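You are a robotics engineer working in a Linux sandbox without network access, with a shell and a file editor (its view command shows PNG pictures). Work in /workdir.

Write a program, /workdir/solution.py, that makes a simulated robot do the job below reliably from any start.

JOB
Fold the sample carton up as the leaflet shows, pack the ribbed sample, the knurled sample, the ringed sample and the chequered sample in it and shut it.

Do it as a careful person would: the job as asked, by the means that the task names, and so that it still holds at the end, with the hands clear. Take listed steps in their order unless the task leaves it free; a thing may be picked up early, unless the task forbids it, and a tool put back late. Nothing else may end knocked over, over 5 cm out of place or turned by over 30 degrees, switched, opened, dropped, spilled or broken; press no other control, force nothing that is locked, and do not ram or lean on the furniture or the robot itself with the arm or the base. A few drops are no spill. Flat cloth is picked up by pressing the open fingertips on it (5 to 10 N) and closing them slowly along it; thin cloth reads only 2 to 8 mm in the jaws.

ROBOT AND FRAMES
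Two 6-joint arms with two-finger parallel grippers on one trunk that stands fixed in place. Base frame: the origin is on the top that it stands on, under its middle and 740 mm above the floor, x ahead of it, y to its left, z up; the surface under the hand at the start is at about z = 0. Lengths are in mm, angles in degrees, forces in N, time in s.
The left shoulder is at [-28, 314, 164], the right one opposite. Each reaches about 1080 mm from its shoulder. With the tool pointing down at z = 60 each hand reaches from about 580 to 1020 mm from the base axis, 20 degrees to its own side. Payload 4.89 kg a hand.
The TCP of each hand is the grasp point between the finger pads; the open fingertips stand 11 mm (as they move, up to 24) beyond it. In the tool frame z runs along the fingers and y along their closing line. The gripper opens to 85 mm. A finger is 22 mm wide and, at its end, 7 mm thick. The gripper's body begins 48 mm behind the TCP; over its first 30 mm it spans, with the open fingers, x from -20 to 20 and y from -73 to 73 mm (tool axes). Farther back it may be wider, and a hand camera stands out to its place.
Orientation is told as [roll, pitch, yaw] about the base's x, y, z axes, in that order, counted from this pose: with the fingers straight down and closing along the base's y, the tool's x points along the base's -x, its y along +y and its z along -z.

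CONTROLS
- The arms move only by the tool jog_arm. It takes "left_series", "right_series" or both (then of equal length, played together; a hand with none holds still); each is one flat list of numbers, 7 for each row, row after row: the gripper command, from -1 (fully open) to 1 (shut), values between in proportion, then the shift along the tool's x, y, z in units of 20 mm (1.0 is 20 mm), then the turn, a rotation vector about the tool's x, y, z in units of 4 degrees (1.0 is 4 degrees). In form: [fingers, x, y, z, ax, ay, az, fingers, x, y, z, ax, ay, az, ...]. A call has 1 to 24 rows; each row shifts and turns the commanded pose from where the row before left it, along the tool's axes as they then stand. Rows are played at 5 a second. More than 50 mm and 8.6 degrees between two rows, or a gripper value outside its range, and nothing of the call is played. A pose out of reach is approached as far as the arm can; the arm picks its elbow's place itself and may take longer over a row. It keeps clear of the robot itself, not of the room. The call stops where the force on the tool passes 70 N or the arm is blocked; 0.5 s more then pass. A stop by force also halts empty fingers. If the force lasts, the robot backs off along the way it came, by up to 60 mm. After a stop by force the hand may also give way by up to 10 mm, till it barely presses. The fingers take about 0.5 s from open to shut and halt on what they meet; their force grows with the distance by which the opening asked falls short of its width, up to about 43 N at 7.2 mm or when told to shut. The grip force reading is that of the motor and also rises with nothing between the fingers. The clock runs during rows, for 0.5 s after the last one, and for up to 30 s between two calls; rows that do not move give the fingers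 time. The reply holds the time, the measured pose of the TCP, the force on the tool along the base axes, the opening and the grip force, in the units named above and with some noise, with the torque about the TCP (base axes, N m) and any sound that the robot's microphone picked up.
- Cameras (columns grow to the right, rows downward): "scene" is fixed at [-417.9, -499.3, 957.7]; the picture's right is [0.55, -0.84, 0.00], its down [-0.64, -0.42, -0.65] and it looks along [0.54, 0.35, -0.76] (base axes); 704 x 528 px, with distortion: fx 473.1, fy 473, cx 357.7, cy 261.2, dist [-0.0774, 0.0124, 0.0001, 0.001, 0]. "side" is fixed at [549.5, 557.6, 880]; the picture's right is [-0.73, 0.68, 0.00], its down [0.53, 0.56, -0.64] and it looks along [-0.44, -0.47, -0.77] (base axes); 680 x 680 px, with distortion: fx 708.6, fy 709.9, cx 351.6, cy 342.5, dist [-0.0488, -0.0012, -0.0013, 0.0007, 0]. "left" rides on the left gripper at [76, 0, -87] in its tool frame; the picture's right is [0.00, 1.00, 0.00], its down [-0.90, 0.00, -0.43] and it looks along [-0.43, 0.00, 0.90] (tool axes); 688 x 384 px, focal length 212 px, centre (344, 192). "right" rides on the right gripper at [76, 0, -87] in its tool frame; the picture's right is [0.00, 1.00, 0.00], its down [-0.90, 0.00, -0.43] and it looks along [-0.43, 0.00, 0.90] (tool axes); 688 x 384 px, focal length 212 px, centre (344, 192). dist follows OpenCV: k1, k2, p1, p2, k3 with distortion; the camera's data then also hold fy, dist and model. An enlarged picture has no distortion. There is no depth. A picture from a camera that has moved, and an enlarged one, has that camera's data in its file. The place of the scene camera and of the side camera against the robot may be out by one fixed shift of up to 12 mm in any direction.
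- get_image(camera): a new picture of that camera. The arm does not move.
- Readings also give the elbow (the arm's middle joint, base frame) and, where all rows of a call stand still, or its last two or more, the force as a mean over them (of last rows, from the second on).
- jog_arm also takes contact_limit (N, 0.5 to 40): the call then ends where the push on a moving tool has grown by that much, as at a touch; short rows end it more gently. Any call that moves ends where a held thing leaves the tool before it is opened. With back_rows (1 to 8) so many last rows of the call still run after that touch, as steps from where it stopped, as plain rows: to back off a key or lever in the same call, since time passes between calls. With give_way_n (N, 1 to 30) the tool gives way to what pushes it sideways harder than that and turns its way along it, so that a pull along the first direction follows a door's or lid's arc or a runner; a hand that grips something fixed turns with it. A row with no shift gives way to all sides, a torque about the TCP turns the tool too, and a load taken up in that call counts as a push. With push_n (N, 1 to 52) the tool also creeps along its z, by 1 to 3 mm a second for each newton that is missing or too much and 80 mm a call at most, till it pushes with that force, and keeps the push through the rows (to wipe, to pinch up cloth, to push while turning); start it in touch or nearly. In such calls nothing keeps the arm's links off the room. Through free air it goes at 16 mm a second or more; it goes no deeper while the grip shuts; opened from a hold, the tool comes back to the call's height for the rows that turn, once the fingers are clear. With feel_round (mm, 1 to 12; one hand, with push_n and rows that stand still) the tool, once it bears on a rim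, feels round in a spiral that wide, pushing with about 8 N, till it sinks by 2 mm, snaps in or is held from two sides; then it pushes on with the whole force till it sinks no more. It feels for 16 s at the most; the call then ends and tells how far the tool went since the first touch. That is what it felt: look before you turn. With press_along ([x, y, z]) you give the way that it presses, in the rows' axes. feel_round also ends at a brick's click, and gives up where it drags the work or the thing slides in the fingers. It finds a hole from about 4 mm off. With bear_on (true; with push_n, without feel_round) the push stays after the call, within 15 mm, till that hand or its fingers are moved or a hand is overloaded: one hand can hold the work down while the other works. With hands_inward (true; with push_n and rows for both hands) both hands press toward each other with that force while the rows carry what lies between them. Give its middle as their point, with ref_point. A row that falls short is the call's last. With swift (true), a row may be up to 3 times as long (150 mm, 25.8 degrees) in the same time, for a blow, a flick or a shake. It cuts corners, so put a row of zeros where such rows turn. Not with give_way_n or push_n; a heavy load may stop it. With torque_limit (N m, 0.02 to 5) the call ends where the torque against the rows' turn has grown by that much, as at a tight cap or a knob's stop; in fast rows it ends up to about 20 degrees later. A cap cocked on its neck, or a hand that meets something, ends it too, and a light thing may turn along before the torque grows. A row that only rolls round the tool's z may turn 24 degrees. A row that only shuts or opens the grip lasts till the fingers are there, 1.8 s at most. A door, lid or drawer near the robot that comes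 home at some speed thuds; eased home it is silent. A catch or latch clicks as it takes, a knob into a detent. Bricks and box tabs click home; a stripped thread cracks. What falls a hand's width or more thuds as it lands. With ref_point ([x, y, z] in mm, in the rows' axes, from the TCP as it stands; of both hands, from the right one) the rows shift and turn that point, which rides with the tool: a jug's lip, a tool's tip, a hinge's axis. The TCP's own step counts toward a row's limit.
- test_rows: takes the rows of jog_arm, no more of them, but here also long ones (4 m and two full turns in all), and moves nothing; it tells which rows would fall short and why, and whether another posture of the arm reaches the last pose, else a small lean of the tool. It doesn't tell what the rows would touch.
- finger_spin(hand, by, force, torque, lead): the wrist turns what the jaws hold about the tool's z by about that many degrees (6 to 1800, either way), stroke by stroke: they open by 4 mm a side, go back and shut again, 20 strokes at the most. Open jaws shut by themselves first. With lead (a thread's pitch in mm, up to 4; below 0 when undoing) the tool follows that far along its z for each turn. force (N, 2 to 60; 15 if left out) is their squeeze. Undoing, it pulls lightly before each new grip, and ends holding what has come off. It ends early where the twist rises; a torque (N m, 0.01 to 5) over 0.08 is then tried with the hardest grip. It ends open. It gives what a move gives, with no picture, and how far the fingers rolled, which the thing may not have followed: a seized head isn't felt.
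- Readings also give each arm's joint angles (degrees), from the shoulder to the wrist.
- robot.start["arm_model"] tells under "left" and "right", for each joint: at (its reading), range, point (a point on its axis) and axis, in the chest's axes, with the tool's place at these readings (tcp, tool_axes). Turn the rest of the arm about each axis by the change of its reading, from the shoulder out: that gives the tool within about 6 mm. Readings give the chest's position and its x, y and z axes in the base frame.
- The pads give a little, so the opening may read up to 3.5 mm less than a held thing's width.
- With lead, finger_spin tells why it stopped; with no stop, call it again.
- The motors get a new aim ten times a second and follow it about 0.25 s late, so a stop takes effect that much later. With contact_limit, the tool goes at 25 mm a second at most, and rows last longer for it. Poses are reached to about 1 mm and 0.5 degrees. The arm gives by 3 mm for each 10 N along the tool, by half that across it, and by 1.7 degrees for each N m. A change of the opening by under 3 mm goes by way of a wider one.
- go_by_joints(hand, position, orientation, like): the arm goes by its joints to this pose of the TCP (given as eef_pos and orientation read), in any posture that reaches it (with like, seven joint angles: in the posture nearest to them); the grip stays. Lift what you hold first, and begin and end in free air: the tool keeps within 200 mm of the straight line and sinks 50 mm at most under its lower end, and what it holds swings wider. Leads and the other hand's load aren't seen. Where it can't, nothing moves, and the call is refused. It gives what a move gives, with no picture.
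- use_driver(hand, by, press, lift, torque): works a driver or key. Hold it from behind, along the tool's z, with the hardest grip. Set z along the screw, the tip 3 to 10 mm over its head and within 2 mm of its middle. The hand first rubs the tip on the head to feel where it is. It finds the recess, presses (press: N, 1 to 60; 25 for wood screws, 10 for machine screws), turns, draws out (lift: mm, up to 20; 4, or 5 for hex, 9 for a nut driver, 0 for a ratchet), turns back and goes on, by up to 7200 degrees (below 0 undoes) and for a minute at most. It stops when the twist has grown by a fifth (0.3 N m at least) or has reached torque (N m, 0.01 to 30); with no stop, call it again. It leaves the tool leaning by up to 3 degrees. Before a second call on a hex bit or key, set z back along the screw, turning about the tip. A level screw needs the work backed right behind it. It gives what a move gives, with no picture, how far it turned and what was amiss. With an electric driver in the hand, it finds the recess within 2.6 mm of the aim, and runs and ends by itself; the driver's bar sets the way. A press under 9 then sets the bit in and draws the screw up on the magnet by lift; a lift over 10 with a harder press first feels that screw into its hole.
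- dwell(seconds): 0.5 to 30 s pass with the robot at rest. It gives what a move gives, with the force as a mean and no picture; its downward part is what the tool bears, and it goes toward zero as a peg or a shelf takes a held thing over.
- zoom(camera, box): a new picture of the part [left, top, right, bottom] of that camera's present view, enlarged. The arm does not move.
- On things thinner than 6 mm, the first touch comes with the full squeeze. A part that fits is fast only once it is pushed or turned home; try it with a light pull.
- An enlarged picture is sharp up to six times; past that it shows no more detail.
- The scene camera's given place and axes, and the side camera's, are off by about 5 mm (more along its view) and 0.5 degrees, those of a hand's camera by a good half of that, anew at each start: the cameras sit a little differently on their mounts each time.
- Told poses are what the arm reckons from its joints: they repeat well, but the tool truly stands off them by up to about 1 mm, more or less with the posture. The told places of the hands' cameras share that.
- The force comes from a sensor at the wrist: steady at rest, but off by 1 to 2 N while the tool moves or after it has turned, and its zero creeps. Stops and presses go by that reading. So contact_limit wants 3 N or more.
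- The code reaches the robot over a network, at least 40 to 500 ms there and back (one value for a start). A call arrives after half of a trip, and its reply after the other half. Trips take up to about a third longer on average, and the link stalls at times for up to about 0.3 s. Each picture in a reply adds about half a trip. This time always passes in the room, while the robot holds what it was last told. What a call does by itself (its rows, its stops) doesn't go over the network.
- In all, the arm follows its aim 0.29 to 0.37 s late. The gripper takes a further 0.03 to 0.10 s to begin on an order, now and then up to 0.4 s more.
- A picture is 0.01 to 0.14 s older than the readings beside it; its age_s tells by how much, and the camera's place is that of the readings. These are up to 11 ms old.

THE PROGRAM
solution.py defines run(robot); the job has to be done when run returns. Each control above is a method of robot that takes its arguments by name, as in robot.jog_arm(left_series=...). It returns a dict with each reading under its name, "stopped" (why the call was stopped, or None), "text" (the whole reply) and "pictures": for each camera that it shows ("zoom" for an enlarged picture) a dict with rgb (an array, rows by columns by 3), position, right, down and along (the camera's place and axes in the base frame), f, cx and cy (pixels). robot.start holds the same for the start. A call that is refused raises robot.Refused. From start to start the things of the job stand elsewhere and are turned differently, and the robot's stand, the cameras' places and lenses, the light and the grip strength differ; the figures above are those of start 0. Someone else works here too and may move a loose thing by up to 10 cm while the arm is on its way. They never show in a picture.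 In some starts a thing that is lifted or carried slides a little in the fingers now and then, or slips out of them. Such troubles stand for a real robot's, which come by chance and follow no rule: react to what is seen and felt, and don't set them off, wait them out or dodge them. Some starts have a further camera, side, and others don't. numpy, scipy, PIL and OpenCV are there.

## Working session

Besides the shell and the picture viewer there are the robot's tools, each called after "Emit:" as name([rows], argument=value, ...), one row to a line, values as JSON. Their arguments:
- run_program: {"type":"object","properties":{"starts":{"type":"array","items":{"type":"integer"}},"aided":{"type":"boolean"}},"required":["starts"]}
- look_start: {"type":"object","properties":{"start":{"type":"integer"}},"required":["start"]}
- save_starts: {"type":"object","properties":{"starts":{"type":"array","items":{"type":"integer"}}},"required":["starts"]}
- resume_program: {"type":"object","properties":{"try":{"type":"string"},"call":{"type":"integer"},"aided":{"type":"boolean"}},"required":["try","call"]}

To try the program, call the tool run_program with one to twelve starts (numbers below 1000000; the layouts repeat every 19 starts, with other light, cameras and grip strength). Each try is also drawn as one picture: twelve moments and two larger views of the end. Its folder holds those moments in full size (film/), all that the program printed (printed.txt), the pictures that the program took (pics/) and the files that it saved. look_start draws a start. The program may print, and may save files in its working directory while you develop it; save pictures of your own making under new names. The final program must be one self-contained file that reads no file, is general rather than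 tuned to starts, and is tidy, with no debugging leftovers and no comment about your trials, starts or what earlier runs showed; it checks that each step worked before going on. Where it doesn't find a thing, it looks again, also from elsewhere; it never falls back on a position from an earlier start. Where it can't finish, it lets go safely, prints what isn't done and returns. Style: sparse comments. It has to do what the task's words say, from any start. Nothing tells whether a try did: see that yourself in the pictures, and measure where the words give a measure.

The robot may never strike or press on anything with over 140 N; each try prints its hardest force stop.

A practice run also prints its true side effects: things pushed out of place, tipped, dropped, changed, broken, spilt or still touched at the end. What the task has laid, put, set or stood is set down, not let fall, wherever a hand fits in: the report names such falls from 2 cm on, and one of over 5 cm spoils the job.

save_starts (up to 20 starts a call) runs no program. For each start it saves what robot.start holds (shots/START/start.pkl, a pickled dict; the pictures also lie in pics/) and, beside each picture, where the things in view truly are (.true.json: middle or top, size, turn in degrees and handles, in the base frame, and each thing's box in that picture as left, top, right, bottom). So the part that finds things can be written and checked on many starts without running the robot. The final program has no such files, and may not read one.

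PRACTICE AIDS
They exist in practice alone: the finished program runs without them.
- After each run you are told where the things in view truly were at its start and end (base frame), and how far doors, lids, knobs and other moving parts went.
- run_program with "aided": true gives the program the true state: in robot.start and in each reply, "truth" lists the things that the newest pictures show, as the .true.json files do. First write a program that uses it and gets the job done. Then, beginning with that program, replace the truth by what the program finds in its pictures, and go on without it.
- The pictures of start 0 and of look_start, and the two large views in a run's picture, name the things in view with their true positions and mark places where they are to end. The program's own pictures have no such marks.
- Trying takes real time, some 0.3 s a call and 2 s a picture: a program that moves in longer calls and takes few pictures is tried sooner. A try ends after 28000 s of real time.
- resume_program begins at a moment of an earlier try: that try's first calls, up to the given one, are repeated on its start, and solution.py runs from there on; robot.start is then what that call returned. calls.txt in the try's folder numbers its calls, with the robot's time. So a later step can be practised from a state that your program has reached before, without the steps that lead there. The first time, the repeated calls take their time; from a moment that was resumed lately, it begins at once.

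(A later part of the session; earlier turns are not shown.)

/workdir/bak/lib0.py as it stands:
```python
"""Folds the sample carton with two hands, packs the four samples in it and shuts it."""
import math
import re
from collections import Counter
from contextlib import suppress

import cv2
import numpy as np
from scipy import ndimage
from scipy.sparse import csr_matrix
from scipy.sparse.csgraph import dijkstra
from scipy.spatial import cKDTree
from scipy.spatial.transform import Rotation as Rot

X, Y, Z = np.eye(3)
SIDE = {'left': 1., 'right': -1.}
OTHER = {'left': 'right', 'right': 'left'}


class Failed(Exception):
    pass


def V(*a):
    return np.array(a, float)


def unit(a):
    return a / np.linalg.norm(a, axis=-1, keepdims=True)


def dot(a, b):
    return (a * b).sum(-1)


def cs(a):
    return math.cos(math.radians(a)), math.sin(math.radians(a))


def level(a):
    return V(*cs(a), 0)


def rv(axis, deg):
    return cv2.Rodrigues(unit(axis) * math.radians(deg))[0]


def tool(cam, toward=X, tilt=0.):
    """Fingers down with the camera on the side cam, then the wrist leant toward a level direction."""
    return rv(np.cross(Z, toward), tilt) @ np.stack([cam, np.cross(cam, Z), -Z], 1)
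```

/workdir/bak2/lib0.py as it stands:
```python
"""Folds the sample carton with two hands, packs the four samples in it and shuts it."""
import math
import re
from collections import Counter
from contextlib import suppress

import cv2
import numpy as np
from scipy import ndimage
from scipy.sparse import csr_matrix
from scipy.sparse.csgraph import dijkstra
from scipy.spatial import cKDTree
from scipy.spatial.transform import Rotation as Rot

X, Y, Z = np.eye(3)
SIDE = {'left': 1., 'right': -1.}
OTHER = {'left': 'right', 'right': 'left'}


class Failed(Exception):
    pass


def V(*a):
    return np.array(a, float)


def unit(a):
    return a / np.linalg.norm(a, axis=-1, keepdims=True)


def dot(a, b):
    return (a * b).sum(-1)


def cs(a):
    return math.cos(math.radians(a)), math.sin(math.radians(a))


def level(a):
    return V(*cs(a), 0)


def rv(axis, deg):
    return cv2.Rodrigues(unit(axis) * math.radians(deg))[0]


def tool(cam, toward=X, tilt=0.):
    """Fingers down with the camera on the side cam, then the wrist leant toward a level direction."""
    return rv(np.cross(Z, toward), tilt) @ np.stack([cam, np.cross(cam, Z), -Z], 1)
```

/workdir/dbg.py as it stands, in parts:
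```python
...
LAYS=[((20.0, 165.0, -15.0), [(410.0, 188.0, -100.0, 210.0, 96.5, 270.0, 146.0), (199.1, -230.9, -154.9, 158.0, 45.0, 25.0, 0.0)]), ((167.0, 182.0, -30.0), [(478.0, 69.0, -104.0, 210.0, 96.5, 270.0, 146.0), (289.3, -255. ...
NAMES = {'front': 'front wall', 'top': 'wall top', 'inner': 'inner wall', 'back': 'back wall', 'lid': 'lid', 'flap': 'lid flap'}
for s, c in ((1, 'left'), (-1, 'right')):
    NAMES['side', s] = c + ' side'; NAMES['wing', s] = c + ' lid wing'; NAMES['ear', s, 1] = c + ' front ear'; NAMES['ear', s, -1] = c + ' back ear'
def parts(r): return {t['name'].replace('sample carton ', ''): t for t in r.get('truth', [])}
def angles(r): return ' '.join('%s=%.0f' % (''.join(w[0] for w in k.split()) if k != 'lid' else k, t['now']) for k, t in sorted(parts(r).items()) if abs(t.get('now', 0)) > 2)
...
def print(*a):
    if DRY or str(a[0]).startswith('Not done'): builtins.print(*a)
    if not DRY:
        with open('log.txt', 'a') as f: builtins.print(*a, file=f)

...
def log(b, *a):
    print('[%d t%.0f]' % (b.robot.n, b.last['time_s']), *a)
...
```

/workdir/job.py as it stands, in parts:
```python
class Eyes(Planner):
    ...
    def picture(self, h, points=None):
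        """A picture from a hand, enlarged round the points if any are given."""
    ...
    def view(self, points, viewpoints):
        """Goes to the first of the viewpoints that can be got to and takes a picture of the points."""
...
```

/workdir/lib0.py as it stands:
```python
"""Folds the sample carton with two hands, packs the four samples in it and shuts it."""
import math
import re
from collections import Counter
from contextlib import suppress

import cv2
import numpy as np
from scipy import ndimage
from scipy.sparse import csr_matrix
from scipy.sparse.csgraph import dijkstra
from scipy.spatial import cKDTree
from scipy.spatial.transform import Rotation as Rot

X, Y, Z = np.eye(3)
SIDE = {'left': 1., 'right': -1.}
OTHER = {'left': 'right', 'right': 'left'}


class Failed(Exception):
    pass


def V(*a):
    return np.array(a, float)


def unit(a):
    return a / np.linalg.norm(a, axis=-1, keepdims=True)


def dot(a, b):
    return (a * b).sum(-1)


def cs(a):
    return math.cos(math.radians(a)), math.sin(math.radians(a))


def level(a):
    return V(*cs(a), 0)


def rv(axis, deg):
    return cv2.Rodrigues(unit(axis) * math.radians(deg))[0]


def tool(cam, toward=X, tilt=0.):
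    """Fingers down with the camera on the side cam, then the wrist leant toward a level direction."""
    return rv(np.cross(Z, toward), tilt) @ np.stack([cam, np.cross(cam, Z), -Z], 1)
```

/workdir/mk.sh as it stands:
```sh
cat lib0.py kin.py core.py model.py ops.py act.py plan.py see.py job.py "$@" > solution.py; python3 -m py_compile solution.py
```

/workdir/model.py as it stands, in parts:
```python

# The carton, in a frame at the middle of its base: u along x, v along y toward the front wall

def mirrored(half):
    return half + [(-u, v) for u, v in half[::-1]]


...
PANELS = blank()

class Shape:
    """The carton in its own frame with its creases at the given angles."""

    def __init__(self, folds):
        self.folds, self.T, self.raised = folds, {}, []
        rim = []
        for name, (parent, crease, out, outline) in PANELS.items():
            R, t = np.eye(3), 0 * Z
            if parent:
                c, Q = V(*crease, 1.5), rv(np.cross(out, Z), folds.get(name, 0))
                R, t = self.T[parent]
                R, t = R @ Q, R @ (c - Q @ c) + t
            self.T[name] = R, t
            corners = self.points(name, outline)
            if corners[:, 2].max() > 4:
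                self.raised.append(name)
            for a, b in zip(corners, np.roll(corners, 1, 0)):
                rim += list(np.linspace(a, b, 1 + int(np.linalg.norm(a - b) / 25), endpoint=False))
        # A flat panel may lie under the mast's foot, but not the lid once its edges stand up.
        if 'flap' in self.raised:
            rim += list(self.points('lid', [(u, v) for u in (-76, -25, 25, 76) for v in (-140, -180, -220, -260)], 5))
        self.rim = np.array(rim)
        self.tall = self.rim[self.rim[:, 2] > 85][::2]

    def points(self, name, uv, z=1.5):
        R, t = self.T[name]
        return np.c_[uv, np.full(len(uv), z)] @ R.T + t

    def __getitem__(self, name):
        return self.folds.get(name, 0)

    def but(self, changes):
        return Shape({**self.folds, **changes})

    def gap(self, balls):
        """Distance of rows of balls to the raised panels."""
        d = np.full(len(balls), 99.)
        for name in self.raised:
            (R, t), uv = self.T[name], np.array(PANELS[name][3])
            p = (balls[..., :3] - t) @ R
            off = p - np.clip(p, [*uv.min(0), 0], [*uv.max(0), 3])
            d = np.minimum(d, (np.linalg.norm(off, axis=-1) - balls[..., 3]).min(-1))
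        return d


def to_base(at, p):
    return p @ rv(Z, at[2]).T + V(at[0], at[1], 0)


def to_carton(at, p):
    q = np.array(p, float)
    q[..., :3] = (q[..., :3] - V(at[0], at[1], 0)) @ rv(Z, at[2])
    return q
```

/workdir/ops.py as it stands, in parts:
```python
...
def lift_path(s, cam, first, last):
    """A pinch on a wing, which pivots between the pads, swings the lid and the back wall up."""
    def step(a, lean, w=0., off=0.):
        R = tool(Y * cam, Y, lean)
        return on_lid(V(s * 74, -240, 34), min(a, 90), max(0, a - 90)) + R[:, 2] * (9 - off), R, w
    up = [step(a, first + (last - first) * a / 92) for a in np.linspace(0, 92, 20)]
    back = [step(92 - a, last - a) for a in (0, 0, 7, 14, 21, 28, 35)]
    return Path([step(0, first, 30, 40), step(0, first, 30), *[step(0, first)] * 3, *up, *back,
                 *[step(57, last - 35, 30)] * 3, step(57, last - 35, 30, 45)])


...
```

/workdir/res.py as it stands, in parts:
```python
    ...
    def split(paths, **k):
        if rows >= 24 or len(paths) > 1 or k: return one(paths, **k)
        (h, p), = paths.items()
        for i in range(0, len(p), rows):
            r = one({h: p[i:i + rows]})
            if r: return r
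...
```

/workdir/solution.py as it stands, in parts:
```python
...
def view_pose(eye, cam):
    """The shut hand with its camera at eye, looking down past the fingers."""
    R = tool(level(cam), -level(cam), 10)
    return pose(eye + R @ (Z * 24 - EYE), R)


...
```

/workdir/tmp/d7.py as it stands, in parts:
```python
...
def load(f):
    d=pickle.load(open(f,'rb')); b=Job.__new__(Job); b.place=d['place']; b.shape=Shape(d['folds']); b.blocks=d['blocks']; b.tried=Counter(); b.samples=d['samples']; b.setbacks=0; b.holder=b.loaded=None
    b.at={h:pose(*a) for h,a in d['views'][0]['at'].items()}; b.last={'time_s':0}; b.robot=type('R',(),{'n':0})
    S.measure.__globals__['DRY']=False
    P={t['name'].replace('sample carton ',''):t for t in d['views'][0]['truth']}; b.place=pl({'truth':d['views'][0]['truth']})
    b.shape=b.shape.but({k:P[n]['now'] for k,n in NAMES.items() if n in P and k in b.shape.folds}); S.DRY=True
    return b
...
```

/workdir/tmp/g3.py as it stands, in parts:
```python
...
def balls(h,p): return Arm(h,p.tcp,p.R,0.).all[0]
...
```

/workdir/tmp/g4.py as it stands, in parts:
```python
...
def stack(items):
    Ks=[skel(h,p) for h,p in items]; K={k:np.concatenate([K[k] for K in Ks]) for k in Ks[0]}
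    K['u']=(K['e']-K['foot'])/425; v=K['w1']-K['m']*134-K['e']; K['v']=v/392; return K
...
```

View /workdir/tmp/v.png

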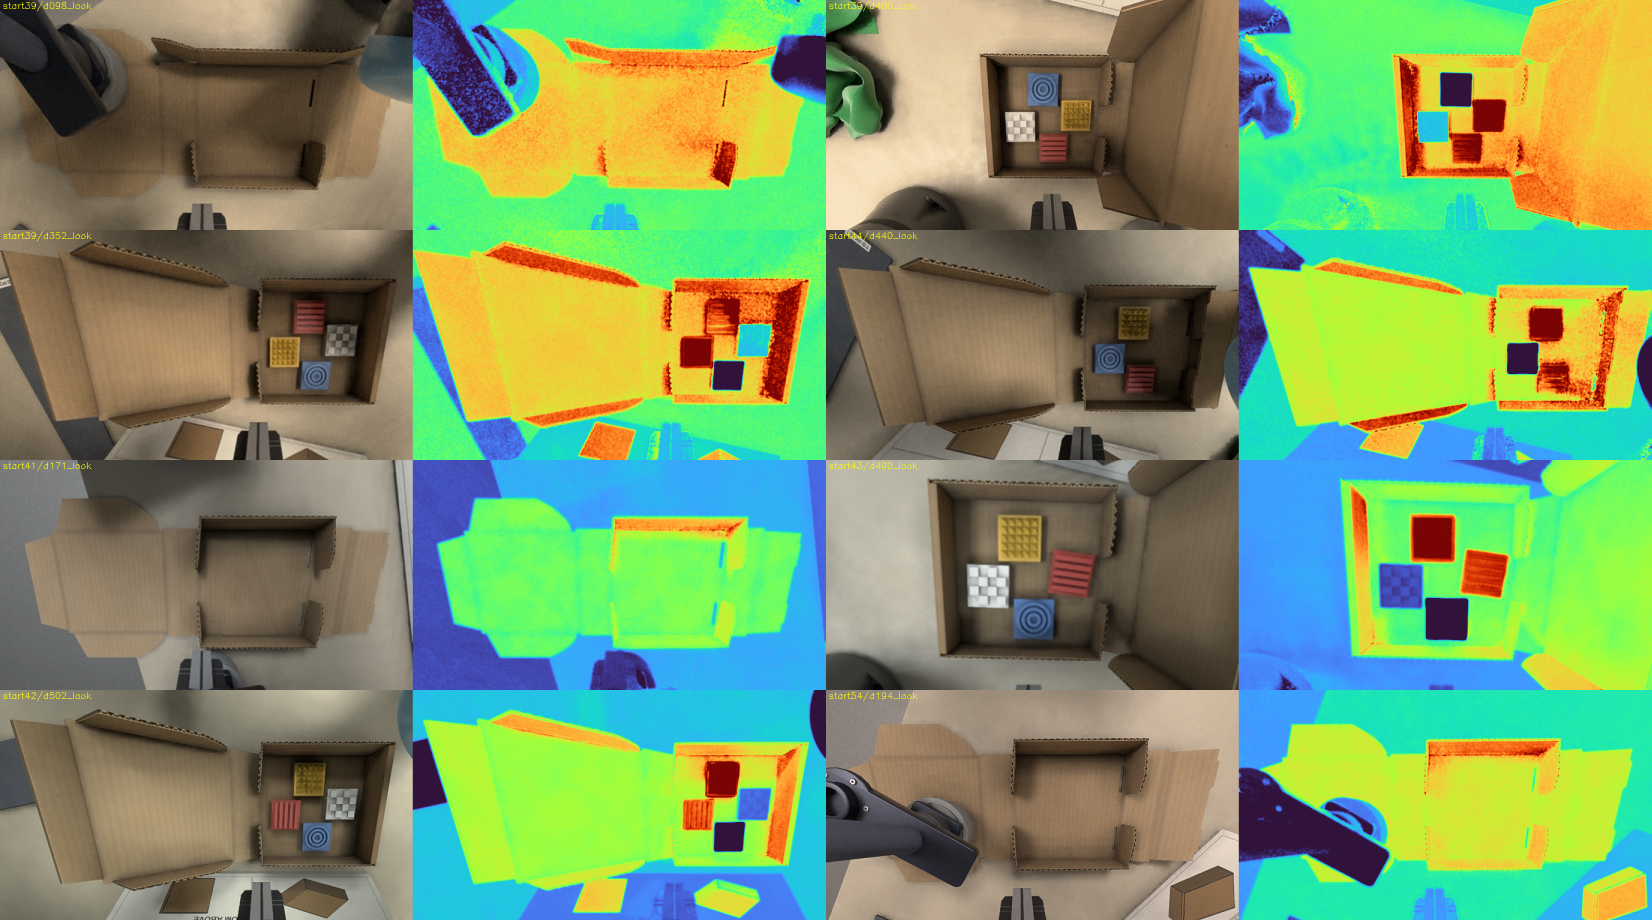

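```bash
cd /workdir && cat > tmp/st.py <<'EOF'
import pickle,glob,numpy as np,cv2,collections
np.set_printoptions(precision=2,suppress=True,linewidth=200)
def maps(v):
    l=np.log(cv2.GaussianBlur(v['picture']['rgb'].astype(np.float32),(0,0),1.)+4)
    return np.dstack([l[...,0]-l[...,2], l[...,1]-(l[...,0]+l[...,2])/2, l.mean(2)])
def look(v,m,P):
    p=v['picture']; c=(P-np.array(p['position']))@np.array([p['right'],p['down'],p['along']]).T
    u=c[:,:2]/c[:,2:]*p['f']+(p['cx'],p['cy']); ok=(c[:,2]>0)&(u>0).all(1)&(u<(687,383)).all(1)
    e=np.array(p['position']); b=v['balls']; cc=b[:,:3]-e; miss=(cc*cc).sum(1)-b[:,3]**2; far=np.linalg.norm(P-e,axis=1)[:,None]; t=(P-e)/far@cc.T
    ok&=~((miss>0)&(miss<t*t)&(t>0)&(t<far)).any(1)
    u=u[ok].astype(int); return m[u[:,1],u[:,0]]
S=collections.defaultdict(list)
G=np.mgrid[0:380:10,-550:380:10,0:1].reshape(3,-1).T
for d in sorted(glob.glob('runs/060_*')+glob.glob('runs/059_*')):
    st=glob.glob(d+'/d*stock.pkl')
    if not st: continue
    D=pickle.load(open(st[0],'rb')); T={}
    for h in ('left','right'):
        T[h]=np.median(np.vstack([look(v,maps(v),G) for v in D['views'] if v['hand']==h]),0)
    print(d[5:],T['left'],T['right'])
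    fs=st+sorted(glob.glob(d+'/d*spot.pkl'))+sorted(glob.glob(d+'/d*look.pkl'))[-4:-2]+glob.glob(d+'/d*calib.pkl')
    for f in fs:
        D=pickle.load(open(f,'rb'))
        for v in D['views']:
            m=maps(v)
            for t in v['truth'] or []:
                n=t['name']; g=np.mgrid[-12:13:4,-12:13:4,0:1].reshape(3,-1).T
                if n.endswith(' sample'): P=g+(*t['centre'][:2],t['foot_top_z'][1])
                elif n=='sample carton' and D['kind']=='calib': P=g*3+t['centre']
                elif n=='sample board' and D['kind']!='look':
                    a=np.radians(t['yaw']); P=np.array([np.array(t['centre'])+s*36*np.array([np.cos(a),np.sin(a),0])+k*np.array([-np.sin(a),np.cos(a),0]) for s in(1,-1) for k in range(-130,131,10)])
                elif n=='leaflet' and D['kind']=='stock':
                    x,y,a=D['blocks'][0][:3]; a=np.radians(a); P=np.array([(x+k*np.cos(a)-b*np.sin(a),y+k*np.sin(a)+b*np.cos(a),(b+96.5)*265/143) for k in range(-190,191,20) for b in(-85,-60,-30,0,30)])
                else: continue
                x=look(v,m,P)
                if len(x)>20: S[n,D['kind']].append(np.median(x,0)-T[v['hand']])
for k in sorted(S): a=np.array(S[k]); print(k,len(a),*[np.percentile(a[:,i],[3,20,50,80,97]) for i in range(3)])
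EOF
python3 tmp/st.py; grep -h "again\|Not done\|Error\|END" drydir/tmp/dry/*.txt | cut -c1-100
```

```text
059_start31 [0.24 0.03 5.03] [0.21 0.02 5.1 ]
059_start32 [0.23 0.01 4.65] [0.18 0.03 4.91]
059_start33 [0.24 0.03 4.99] [0.19 0.02 5.  ]
059_start34 [0.28 0.04 4.8 ] [0.29 0.05 4.81]
059_start35 [0.32 0.06 4.79] [0.34 0.04 4.77]
059_start36 [0.3  0.02 4.99] [0.29 0.02 4.9 ]
059_start37 [0.16 0.02 4.67] [0.26 0.   4.94]
059_start38 [0.17 0.01 4.84] [0.12 0.01 4.75]
059_start39 [0.31 0.04 4.99] [0.31 0.04 4.93]
059_start44 [0.22 0.04 4.69] [0.23 0.04 4.8 ]
059_start46 [0.17 0.02 4.77] [0.17 0.04 4.69]
059_start49 [0.21 0.02 4.8 ] [0.2  0.02 4.83]
060_start33 [0.24 0.03 4.99] [0.19 0.02 4.99]
060_start39 [0.31 0.04 4.99] [0.31 0.04 4.93]
060_start40 [0.22 0.   4.73] [0.21 0.01 4.83]
060_start41 [0.13 0.03 4.77] [0.19 0.01 4.69]
060_start42 [0.21 0.04 4.93] [0.17 0.06 4.94]
060_start43 [0.11 0.04 4.77] [0.18 0.02 4.76]
060_start44 [0.22 0.04 4.69] [0.23 0.04 4.8 ]
060_start45 [0.11 0.01 4.76] [0.23 0.01 4.83]
060_start47 [0.13 0.03 4.94] [0.25 0.01 4.97]
060_start48 [0.1  0.03 4.93] [0.16 0.02 4.78]
060_start50 [0.24 0.04 5.  ] [0.21 0.04 5.01]
060_start54 [0.25 0.02 4.79] [0.19 0.02 4.79]
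('chequered sample', 'calib') 39 [-0.16 -0.16 -0.15 -0.14 -0.13] [-0.03 -0.03 -0.02 -0.02 -0.02] [-0.09  0.14  0.23  0.35  0.42]
('chequered sample', 'look') 33 [-0.16 -0.16 -0.14  0.08  0.27] [-0.03 -0.03 -0.02  0.    0.02] [-0.44 -0.1   0.21  0.42  0.57]
('chequered sample', 'spot') 39 [-0.17 -0.16 -0.15 -0.14 -0.13] [-0.03 -0.03 -0.02 -0.02 -0.02] [-0.38 -0.09  0.16  0.21  0.27]
('chequered sample', 'stock') 82 [-0.17 -0.16 -0.15 -0.14 -0.13] [-0.03 -0.03 -0.02 -0.02 -0.02] [-0.13  0.14  0.25  0.32  0.4 ]
('knurled sample', 'calib') 37 [0.38 0.46 0.72 0.82 0.85] [0.08 0.11 0.21 0.26 0.27] [-0.87 -0.42 -0.29 -0.14 -0.04]
('knurled sample', 'look') 40 [0.23 0.45 0.85 0.97 1.04] [0.01 0.11 0.27 0.31 0.35] [-1.13 -0.35 -0.19 -0.    0.15]
('knurled sample', 'spot') 24 [0.62 0.75 0.9  0.95 1.01] [0.17 0.22 0.28 0.31 0.33] [-0.7  -0.57 -0.4  -0.28 -0.23]
('knurled sample', 'stock') 81 [0.49 0.6  0.86 0.93 0.97] [0.12 0.16 0.27 0.3  0.31] [-0.49 -0.38 -0.28 -0.11  0.06]
('ribbed sample', 'calib') 32 [-0.12  0.77  0.8   0.83  0.92] [-0.44 -0.41 -0.4  -0.39 -0.04] [-1.08 -0.86 -0.71 -0.62 -0.48]
('ribbed sample', 'look') 34 [0.24 0.41 0.54 0.8  0.86] [-0.42 -0.4  -0.33 -0.29  0.01] [-0.85 -0.66 -0.4  -0.19  0.05]
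('ribbed sample', 'spot') 14 [0.54 0.64 0.71 0.79 0.82] [-0.4  -0.4  -0.38 -0.36 -0.34] [-1.03 -0.88 -0.7  -0.5  -0.38]
('ribbed sample', 'stock') 72 [0.54 0.68 0.78 0.83 0.88] [-0.43 -0.41 -0.4  -0.38 -0.33] [-0.79 -0.71 -0.6  -0.5  -0.39]
('ringed sample', 'calib') 37 [-0.98 -0.96 -0.94 -0.91 -0.87] [-0.04 -0.04 -0.04 -0.03 -0.03] [-0.81 -0.62 -0.49 -0.38 -0.32]
('ringed sample', 'look') 41 [-0.98 -0.95 -0.84 -0.68  0.24] [-0.07 -0.06 -0.04 -0.03  0.01] [-0.73 -0.47 -0.3  -0.15 -0.05]
('ringed sample', 'spot') 32 [-0.97 -0.93 -0.87 -0.78 -0.59] [-0.07 -0.06 -0.05 -0.04 -0.03] [-0.73 -0.61 -0.45 -0.36 -0.17]
('ringed sample', 'stock') 91 [-0.99 -0.96 -0.92 -0.85 -0.8 ] [-0.06 -0.05 -0.04 -0.04 -0.03] [-0.63 -0.52 -0.44 -0.36 -0.28]
('sample board', 'spot') 42 [-0.3  -0.28 -0.28 -0.27 -0.26] [-0.05 -0.05 -0.05 -0.04 -0.04] [-0.92 -0.76 -0.63 -0.54 -0.46]
('sample board', 'stock') 48 [-0.28 -0.27 -0.26 -0.23 -0.16] [-0.05 -0.05 -0.05 -0.04 -0.03] [-0.72 -0.67 -0.59 -0.5  -0.43]
('sample carton', 'calib') 138 [0.21 0.21 0.22 0.22 0.25] [0.01 0.01 0.01 0.01 0.02] [-0.66 -0.19 -0.03  0.08  0.15]
END 959
END 782
END 870
END 967
END 930
```

```bash
cd /workdir && python3 - <<'EOF'
s = open('model.py').read()
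a, b = s.index('class Shape:'), s.index('    def points(self')
s = s[:a] + '''class Shape:
    """The carton in its own frame with its creases at the given angles."""

    def __init__(self, folds):
        self.folds, self.T = folds, {}
        for name, (parent, crease, out, _) in PANELS.items():
            R, t = self.T[parent] if parent else (np.eye(3), 0 * Z)
            if folds.get(name):
                c, Q = V(*crease, 1.5), rv(V(out[1], -out[0], 0), folds[name])
                R, t = R @ Q, R @ (c - Q @ c) + t
            self.T[name] = R, t

    @cached_property
    def raised(self):
        return [name for name, panel in PANELS.items() if self.points(name, panel[3])[:, 2].max() > 4]

    @cached_property
    def rim(self):
        rim = []
        for name, panel in PANELS.items():
            corners = self.points(name, panel[3])
            for a, b in zip(corners, np.roll(corners, 1, 0)):
                rim += list(np.linspace(a, b, 1 + int(np.linalg.norm(a - b) / 25), endpoint=False))
        # A flat panel may lie under the mast's foot, but not the lid once its edges stand up.
        if 'flap' in self.raised:
            rim += list(self.points('lid', [(u, v) for u in (-76, -25, 25, 76) for v in (-140, -180, -220, -260)], 5))
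        return np.array(rim)

    @cached_property
    def tall(self):
        return self.rim[self.rim[:, 2] > 85][::2]

    def frames(self, at):
        """The axes and origins of all panels in the base frame."""
        R, t = (np.array(x) for x in zip(*self.T.values()))
        return rv(Z, at[2]) @ R, to_base(at, t)

''' + s[b:]
open('model.py', 'w').write(s)
s = open('lib0.py').read().replace("from contextlib import suppress\n", "from contextlib import suppress\nfrom functools import cached_property\n")
open('lib0.py', 'w').write(s)
EOF
cat > see.py <<'EOF'


# Pictures

EYE = V(76, 0, -87)
LENS = np.array([[0, 1, 0], [-.903, 0, -.43], [-.43, 0, .903]])
TABLE = np.mgrid[0:380:10, -550:380:10, 0:1].reshape(3, -1).T
SAMPLES = 'ribbed', 'knurled', 'ringed', 'chequered'
# From -1 (unlike) to 1 (like), by the logarithms of warmth, greenness and brightness against those of the table.
CUES = {'card': lambda w, g, l: (w - .11) / .09,
        'paper': lambda w, g, l: np.minimum(np.minimum((-.07 - w) / .05, (w + .3) / .05), (l + .7) / .2),
        'board': lambda w, g, l: np.minimum(np.minimum((-.13 - w) / .1, (w + .6) / .1), (-.15 - l) / .2),
        'ribbed': lambda w, g, l: (-.19 - g) / .16,
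        'knurled': lambda w, g, l: np.minimum((g - .11) / .11, (w - .2) / .2),
        'ringed': lambda w, g, l: (-.5 - w) / .3,
        'chequered': lambda w, g, l: np.minimum(np.minimum((-.02 - w) / .11, (w + .21) / .05), (l + .75) / .4)}


def view_pose(eye, cam):
    """The shut hand with its camera at eye, looking down past the fingers."""
    R = tool(level(cam), -level(cam), 10)
    return pose(eye + R @ (Z * 24 - EYE), R)


def behind_balls(eye, points, balls):
    c = balls[:, :3] - eye
    miss = dot(c, c) - balls[:, 3] ** 2
    far = np.linalg.norm(points - eye, axis=1)[:, None]
    t = (points - eye) / far @ c.T
    return ((miss > 0) & (miss < t * t) & (t > 0) & (t < far)).any(1)


def rim_of(outline, step):
    """Points along a level outline, and the way out at each."""
    corners, rim = np.c_[outline, np.zeros(len(outline))], []
    for a, b in zip(corners, np.roll(corners, 1, 0)):
        out, n = unit(np.cross(b - a, Z)), max(1, round(np.linalg.norm(b - a) / step))
        out *= np.sign(out @ (a - corners.mean(0)))
        rim += [(a + (b - a) * (k + .5) / n, out) for k in range(n)]
    return np.array(rim)


def card_edges():
    rims = [rim_of(panel[3], 4) for panel in PANELS.values()]
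    sides = [rim_of(panel[3], 999)[np.minimum(np.arange(8), len(panel[3]) - 1)] for panel in PANELS.values()]
    bounds = np.array([np.c_[s[:, 1, :2], -dot(s[:, 0], s[:, 1])].T for s in sides])
    return np.repeat(np.arange(len(rims)), [len(r) for r in rims]), np.vstack(rims), bounds


EDGE_PANEL, EDGES, BOUNDS = card_edges()


class Camera:
    """What is learnt of a hand's camera: how it sits off its told pose, and how it shows the table's colour."""

    def __init__(self):
        self.error, self.table = np.zeros(6), V(.2, .02, 4.85)


class View:
    def __init__(self, camera, picture, balls):
        self.camera, self.picture, self.balls, self.cues = camera, picture, balls, {}
        r, g, b = np.log(cv2.GaussianBlur(picture['rgb'].astype(np.float32), (0, 0), .8) + 4).transpose(2, 0, 1)
        self.maps = np.stack([r - b, g - (r + b) / 2, (r + g + b) / 3])
        self.f, self.centre, self.size = picture['f'], V(picture['cx'], picture['cy']), V(*r.shape[::-1])
        self.told = V(*picture['position']), np.array([picture[k] for k in ('right', 'down', 'along')], float)
        pixels = np.mgrid[:r.shape[0] // 4, :r.shape[1] // 4][::-1].transpose(1, 2, 0) * 4 + 1.5
        hidden = behind_balls(self.told[0], self.told[0] + unit(self.rays(pixels.reshape(-1, 2))) * 1500, balls)
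        clear = cv2.erode(np.uint8(~hidden).reshape(pixels.shape[:2]), np.ones((3, 3)))
        self.clear = cv2.resize(clear, r.shape[::-1], interpolation=cv2.INTER_NEAREST).astype(np.float32)
        self.clear[[0, -1]] = self.clear[:, [0, -1]] = 0

    @property
    def pose(self):
        (eye, axes), error = self.told, self.camera.error
        return eye + error[:3] @ axes, cv2.Rodrigues(np.radians(error[3:]))[0] @ axes

    def rays(self, pixels):
        return np.c_[(pixels - self.centre) / self.f, np.ones(len(pixels))] @ self.pose[1]

    def project(self, points):
        eye, axes = self.pose
        p = (points - eye) @ axes.T
        return p[..., :2] / np.maximum(p[..., 2:], .01) * self.f + self.centre

    def read(self, image, pixels):
        return ndimage.map_coordinates(image, [pixels[..., 1], pixels[..., 0]], order=1, mode='nearest')

    def sees(self, points):
        return self.read(self.clear, self.project(points)) > .99

    def colours(self, points):
        return np.stack([self.read(m, self.project(points[self.sees(points)])) for m in self.maps], 1)

    def cue(self, name):
        if name not in self.cues:
            self.cues[name] = np.float32(np.clip(CUES[name](*self.maps - self.camera.table[:, None, None]), -1, 1))
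        return self.cues[name]

    def contrast(self, name, rim, reach, spots, yaw):
        """For a rim laid at each of the spots: the summed fall of a cue across it, and how much of it is in view."""
        eye, axes = self.pose
        probes = to_base((0, 0, yaw), rim[:, 0] + rim[:, 1] * reach * V(-1, 1)[:, None, None])
        x, y, z = np.float32(axes @ (spots - eye).T)[:, :, None, None] + np.float32(probes @ axes.T).transpose(2, 0, 1)[:, None]
        scale, (width, height) = np.float32(self.f) / np.maximum(z, 1), self.size.astype(int)
        i = np.clip(y * scale + np.float32(self.centre[1] + .5), 0, height - 1).astype(np.int32) * width
        i += np.clip(x * scale + np.float32(self.centre[0] + .5), 0, width - 1).astype(np.int32)
        like, seen = self.cue(name).take(i), self.clear.take(i).prod(1)
        return ((like[:, 0] - np.maximum(like[:, 1], -.6) + .4) / 2 * seen).sum(1), seen.sum(1)


def hunt(views, name, rim, near, span, turn, step, fine=1.):
    """The place (x, y, yaw) within span and turn of near where a rim best bounds a cue; how well; how much is seen."""
    lever = np.linalg.norm(rim[:, 0, :2], axis=1).mean()

    def scan(middle, span, turn, step, rim):
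        ticks = lambda half, gap: np.arange(-math.ceil(half / gap), math.ceil(half / gap) + 1) * gap
        spots = V(*middle[:2], 0) + np.array([(x, y, 0) for x in ticks(span[0], step) for y in ticks(span[1], step)])
        found = []
        for yaw in middle[2] + ticks(turn, math.degrees(step / lever)):
            total, seen = np.sum([v.contrast(name, rim, max(1.5, .8 * step), spots, yaw) for v in views], 0)
            k = (total - .3 * seen).argmax()
            found.append((total[k] - .3 * seen[k], V(*spots[k, :2], yaw), total[k] / max(seen[k], 1), seen[k] / len(rim)))
        return sorted(found, key=lambda f: -f[0])

    found = scan(near, span, turn, step, rim[::1 + len(rim) // 70])[:5]
    while step > fine:
        step /= 2
        found = [scan(f[1], (2 * step,) * 2, math.degrees(2 * step / lever), step, rim)[0] for f in found]
        found = sorted(found, key=lambda f: -f[0])[:-2 if len(found) > 2 else 1]
    return found[0][1:]


def box_rim(length, width, heights, step):
    rim = rim_of(mirrored([(length / 2, -width / 2), (length / 2, width / 2)]), step)
    return np.vstack([rim + [Z * z, 0 * Z] for z in heights])


LEAFLET_RIM = box_rim(420, 301, [0], 20) @ rv(X, 61.6).T + [V(0, -25, 132.5), 0 * Z]
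BOARD_RIM = box_rim(316, 90, [4], 12)


class Outline:
    """The carton's edges that a view shows at a supposed place and shape, against the table or against other card."""

    def __init__(self, view, place, shape):
        self.view, self.frames = view, shape.frames(place)
        R, t = self.frames
        eyes = ((view.pose[0] - t)[:, None] @ R)[:, 0]
        p, out, eye = EDGES[:, 0], EDGES[:, 1], eyes[EDGE_PANEL]
        face = Z * np.where((dot(eye - p, out) > 0) == (eye[:, 2] > 1.5), -1, 1)[:, None]
        self.panel, self.local = EDGE_PANEL, p + 1.5 * (Z + face)
        pixel, along, off = view.project(self.points(self.frames, np.stack([0 * p, np.cross(out, Z), out + face])))
        along, off = along - pixel, off - pixel
        normal = along[:, ::-1] * (1, -1) / (np.linalg.norm(along, axis=1)[:, None] + 1e-6)
        normal *= np.sign(dot(normal, off))[:, None]
        point = self.points(self.frames)
        depth = (point - view.pose[0]) @ view.pose[1][2]
        scale = view.f / np.maximum(depth, 1)
        beyond = self.depth(pixel + normal * (2 * scale[:, None] + 2), eyes)
        keep = (self.depth(pixel - normal * 1.5, eyes) > depth - 6) & (beyond > depth + 10)
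        keep &= (np.linalg.norm(along, axis=1) > .4 * scale) & (view.read(view.clear, pixel) > .99)
        self.panel, self.local, self.pixel, self.normal, self.scale, self.outer = (
            a[keep] for a in (self.panel, self.local, pixel, normal, scale, beyond == np.inf))
        self.rim = np.stack([to_carton(place, point), to_carton((0, 0, place[2]), (R[EDGE_PANEL] @ (out + face / 2)[..., None])[..., 0])], 1)[keep][self.outer]

    def points(self, frames, shift=0):
        R, t = frames
        return (R[self.panel] @ (self.local + shift)[..., None])[..., 0] + t[self.panel]

    def depth(self, pixels, eyes):
        """The depth of the nearest panel at each pixel."""
        d = self.view.rays(pixels) @ self.frames[0]
        t = (1.5 - eyes[:, 2:]) / (d[..., 2] + 1e-9)
        uv = eyes[:, None, :2] + d[..., :2] * t[..., None]
        inside = (uv @ BOUNDS[:, :2] + BOUNDS[:, 2:]).max(2) < 1.2
        return np.where(inside & (t > 0), t, np.inf).min(0)

    def edges(self, reach):
        """For each edge point: the offset in pixels of the best edge within reach, and its strength from 0 to 1."""
        steps = np.arange(-reach - 1, reach + 2)
        pixels = self.pixel[:, None] + self.normal[:, None] * steps[:, None]
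        along = (self.normal[:, ::-1] * (1.5, -1.5))[:, None]
        warm, light = (np.mean([self.view.read(self.view.maps[k], pixels + along * s) for s in (-1, 0, 1)], 0) for k in (0, 2))
        fall = np.where(self.outer[:, None], (warm[:, :-2] - warm[:, 2:]) / .09, abs(light[:, :-2] - light[:, 2:]) / .16)
        fall *= self.view.read(self.view.clear, pixels[:, 1:-1])
        k = np.clip((np.minimum(fall, 1.5) + fall / 50 - abs(steps[1:-1]) / (3 * reach)).argmax(1), 1, 2 * reach - 1)
        a, b, c = (fall[np.arange(len(k)), k + i] for i in (-1, 0, 1))
        return k - reach + np.clip((c - a) / np.maximum(4 * b - 2 * a - 2 * c, 1e-3), -1, 1), np.clip(np.max([a, b, c], 0), 0, 1)

    def score(self, reach=2):
        """The evidence for the supposed carton: edges where they should be, and card all over its area."""
        covered = np.zeros(self.view.clear.shape, np.uint8)
        for R, t, panel in zip(*self.frames, PANELS.values()):
            corners = self.view.project(np.c_[panel[3], np.full(len(panel[3]), 1.5)] @ R.T + t)
            cv2.fillConvexPoly(covered, np.int32(np.clip(corners, -3000, 3000) * 8), 1, shift=3)
        area = (self.view.cue('card') * self.view.clear)[covered > 0].sum() * (330 / self.view.f) ** 2
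        return (self.edges(reach)[1] - .45).sum() + area / 30


def fit_carton(views, place, shape, creases, reaches, cameras=()):
    """Draws the model onto the edges in the views; the cameras' errors are fitted along with it."""
    def apply(x):
        for camera, error in zip(cameras, x[3 + len(creases):].reshape(-1, 6)):
            camera.error = error
        return x[:3], shape.but(dict(zip(creases, x[3:])))

    def offsets(x):
        at, bent = apply(x)
        frames = bent.frames(at)
        return np.concatenate([dot(o.view.project(o.points(frames)) - o.pixel, o.normal) for o in outlines])

    x = np.concatenate([place, [shape[name] for name in creases], *(camera.error for camera in cameras)])
    prior = np.r_[x[:3 + len(creases)], np.zeros(6 * len(cameras))]
    firm = V(20, 20, 10, *[6] * len(creases), *[1.5, 1.5, 1.5, .12, .12, .12] * len(cameras)) ** -2
    for reach in reaches:
        outlines = [Outline(view, *apply(x)) for view in views]
        miss, strength = np.hstack([o.edges(reach) for o in outlines])
        trust = np.concatenate([np.where(o.outer, 1, .3) for o in outlines]) * np.clip(2 * strength - .7, 0, 1)
        J = np.stack([offsets(x + d) for d in np.eye(len(x)) * .05], 1) / .05
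        d = 0 * x
        for tolerance in (reach, reach / 2, reach / 3, reach / 3):
            w = trust / (1 + ((miss - J @ d) / tolerance) ** 2) ** 2
            d = np.linalg.solve(J.T * w @ J + np.diag(firm), J.T @ (w * miss) + firm * (prior - x))
        x = x + d
    return apply(x)
EOF
cat > vt.py <<'EOF'
"""offline vision helpers"""
import pickle,glob,sys,time,os,numpy as np,cv2
src=''.join(open(f'/workdir/{n}.py').read() for n in 'lib0 kin core model ops act plan see job'.split())
exec(compile(src,'all.py','exec'))
np.set_printoptions(precision=1,suppress=True,linewidth=200)
NAMES = {'front': 'front wall', 'top': 'wall top', 'inner': 'inner wall', 'back': 'back wall', 'lid': 'lid', 'flap': 'lid flap'}
for s, c in ((1, 'left'), (-1, 'right')):
    NAMES['side', s] = c + ' side'; NAMES['wing', s] = c + ' lid wing'; NAMES['ear', s, 1] = c + ' front ear'; NAMES['ear', s, -1] = c + ' back ear'
SHORT={k:(''.join(w[0] for w in n.split()) if n!='lid' else n) for k,n in NAMES.items()}
RUNS=[d for d in sorted(glob.glob('/workdir/runs/0[6-9]*_start*'))+sorted(glob.glob('/workdir/runs/059_*')) if glob.glob(d+'/d*calib.pkl')]
def load(f): return pickle.load(open(f,'rb'))
def views(D,cams):
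    out=[]
    for v in D['views']: x=View(cams[v['hand']],v['picture'],v['balls']); x.hand=v['hand']; out.append(x)
    return out
def truth(D):
    P={t['name'].replace('sample carton ',''):t for v in D['views'] for t in v['truth'] or []}; K={**D['known'],**P}; t=K['sample carton']
    return V(*t['centre'][:2],t['yaw']%360-180),{k:P[n]['now'] for k,n in NAMES.items() if n in P},{k:K[n]['now'] for k,n in NAMES.items() if n in K}
def draw(v,place,shape,text='',z=1):
    im=cv2.resize(np.ascontiguousarray(v.picture['rgb'][...,::-1]),None,fx=z,fy=z,interpolation=cv2.INTER_CUBIC); c=cv2.resize(v.clear,None,fx=z,fy=z)<.5; im[c]=im[c]*.6+(50,0,0)
    o=Outline(v,place,shape); st=o.edges(2)[1]
    for p,out,s in zip((o.pixel+.5)*z-.5,o.outer,st): cv2.circle(im,tuple(np.int32(p*8)),8,(0,0,255) if s<.45 else (0,255,0) if out else (255,255,0),-1,cv2.LINE_AA,3)
    cv2.putText(im,text,(4,16),0,.5,(0,255,255),1,cv2.LINE_AA); return im
def sheet(g,cols,f=1):
    g=[cv2.resize(x,None,fx=f,fy=f,interpolation=cv2.INTER_AREA) for x in g]; g+=[0*g[0]]*(-len(g)%cols)
    cv2.imwrite('/workdir/tmp/v.png',np.vstack([np.hstack(g[i:i+cols]) for i in range(0,len(g),cols)]))
def table(cams,vs):
    for h,c in cams.items(): c.table=np.median(np.vstack([v.colours(TABLE) for v in vs if v.hand==h]),0)
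EOF
cat > tmp/v1.py <<'EOF'
exec(open('/workdir/vt.py').read())
C={}
for d in RUNS:
    cams={h:Camera() for h in SIDE}; t0=time.time()
    D=load(glob.glob(d+'/d*stock.pkl')[0]); vs=views(D,cams); table(cams,vs); tp=truth(D)[0]
    D=load(glob.glob(d+'/d*calib.pkl')[0]); cv=views(D,cams); tp=truth(D)[0]
    p,s=fit_carton(cv,tp+(3,-3,1),Shape({}),[],(16,10,6,4,3,2,2),list(cams.values()))
    os_=[Outline(v,p,s) for v in cv]; m,st=np.hstack([o.edges(3) for o in os_])
    print(d[14:],len(cv),p-tp,np.round(cams['left'].error,2).tolist(),np.round(cams['right'].error,2).tolist(),'%.2f %.2f %.1fs'%(np.median(abs(m)),(st>.5).mean(),time.time()-t0))
    C[d]=cams
    if d.endswith('060_start40'): sheet([draw(cv[0],p,s,z=2.2)]+[draw(cv[4],p,s,z=2.2)],1)
pickle.dump({d:{h:(c.error,c.table) for h,c in cams.items()} for d,cams in C.items()},open('tmp/cams.pkl','wb'))
EOF
python3 tmp/v1.py
```

```text
060_start33 5 [0.1 0.6 0.4] [-1.0, 1.16, -3.07, 0.02, 0.02, -0.03] [-4.55, -1.57, 6.75, -0.12, 0.19, 0.25] 0.38 0.99 0.5s
060_start39 6 [ 1.1 -0.4  0.4] [-3.0, -1.53, 0.52, 0.01, -0.26, 0.14] [1.52, -0.77, 8.31, 0.06, -0.09, 0.03] 0.40 1.00 0.5s
060_start40 5 [-1.  -1.1  0.8] [3.27, -0.36, 5.03, -0.02, -0.01, -0.21] [0.45, 3.32, 1.61, 0.07, -0.21, 0.28] 0.43 0.98 0.4s
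060_start41 6 [ 0.4  0.7 -0.3] [1.91, -0.0, -1.95, -0.08, -0.05, 0.0] [2.91, 1.18, 0.08, 0.22, -0.11, -0.0] 0.37 0.98 0.5s
060_start42 6 [-1.4  0.7 -0.2] [3.28, 1.02, 0.68, 0.07, -0.17, -0.0] [-3.77, -0.21, 5.36, 0.0, -0.33, -0.03] 0.47 0.98 0.5s
060_start43 6 [ 0.1 -0.2  0. ] [1.64, -1.22, 3.95, 0.03, -0.26, -0.2] [-1.13, -2.35, 3.21, 0.07, 0.0, 0.26] 0.39 0.99 0.6s
060_start44 6 [ 0.1  0.4 -0.3] [-0.64, -1.33, 1.17, 0.09, 0.07, -0.27] [2.31, -2.01, 3.9, -0.05, -0.04, -0.16] 0.52 1.00 0.6s
060_start45 5 [-0.6 -0.4  0.1] [1.66, 0.51, 3.33, -0.01, -0.16, 0.07] [2.79, -0.86, 1.9, -0.16, -0.15, 0.0] 0.37 0.99 0.4s
060_start47 5 [ 0.2  0.9 -0.2] [0.63, 3.37, 2.39, 0.27, 0.04, 0.01] [0.51, 0.08, 1.1, -0.04, 0.04, 0.08] 0.35 0.98 0.5s
060_start48 6 [-0.3 -0.8  0.1] [-0.15, -0.59, 1.14, 0.01, 0.23, 0.04] [1.7, 5.01, -0.05, 0.24, -0.02, 0.14] 0.33 0.98 0.7s
060_start50 6 [-0.3  0.6 -0.3] [0.82, 1.38, 3.88, 0.22, 0.1, 0.02] [-3.27, 0.05, 4.98, 0.08, -0.17, -0.05] 0.38 0.99 0.6s
060_start54 6 [-0.7  1.4  0.3] [-0.12, -0.65, 2.81, 0.16, -0.11, -0.24] [-4.24, -2.62, -2.15, -0.03, -0.03, 0.26] 0.39 0.99 0.5s
059_start31 6 [ 1.1  0.6 -0.3] [-0.34, -1.51, 3.2, -0.06, -0.1, -0.11] [3.47, 0.89, 0.7, 0.02, -0.27, -0.01] 0.36 0.98 0.6s
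059_start32 6 [ 0.7  0.3 -0. ] [-0.45, -0.64, 3.4, 0.26, 0.09, 0.21] [0.96, 1.88, -0.31, -0.06, 0.13, -0.2] 0.40 0.98 0.6s
059_start33 5 [0.1 0.8 0.4] [-1.11, 1.21, -3.04, 0.03, 0.03, -0.05] [-4.69, -2.0, 6.67, -0.06, 0.16, 0.24] 0.33 0.98 0.6s
059_start34 6 [-1.1  1.1 -0. ] [-1.86, 0.18, 8.72, 0.16, 0.37, 0.05] [-0.27, 1.42, 7.91, 0.13, 0.09, -0.09] 0.75 1.00 0.7s
059_start35 6 [0.3 1.  0. ] [1.16, 1.38, -2.28, -0.08, 0.02, -0.14] [-0.0, 1.46, 1.89, 0.0, 0.1, -0.11] 0.38 1.00 0.5s
059_start36 6 [-1.6  0.  -0.2] [0.93, -1.66, -2.72, -0.1, 0.06, -0.08] [3.59, -1.09, -0.36, -0.04, -0.2, -0.16] 0.49 0.99 0.6s
059_start37 6 [ 0.5  0.5 -0.4] [1.75, -1.39, 0.5, 0.05, -0.18, -0.05] [2.43, 2.51, 6.58, 0.1, -0.25, -0.1] 0.42 0.99 0.6s
059_start38 6 [0.1 2.  0. ] [2.33, 0.65, 7.34, -0.05, -0.06, -0.0] [-0.78, 0.25, 4.26, 0.07, -0.27, -0.07] 0.41 0.99 0.6s
059_start39 6 [ 1.4 -0.4  0.3] [-2.99, -1.91, 0.27, 0.04, -0.23, 0.03] [1.49, -1.23, 8.24, 0.13, -0.02, -0.12] 0.39 1.00 0.7s
059_start44 6 [-0.3  0.7 -0. ] [-1.39, -1.54, 1.16, 0.12, 0.03, -0.05] [2.26, -2.59, 4.23, 0.01, -0.14, 0.03] 0.51 1.00 0.6s
059_start46 6 [ 0.5 -0.2 -0.5] [0.34, -0.37, 4.37, 0.05, -0.03, -0.04] [2.41, -1.73, 0.58, -0.03, 0.06, -0.03] 0.44 1.00 0.6s
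059_start49 5 [-0.4  0.1  0.2] [1.93, -2.13, 0.33, -0.0, -0.16, 0.04] [-0.42, 0.66, 2.16, 0.19, 0.08, 0.05] 0.39 0.99 0.4s
```

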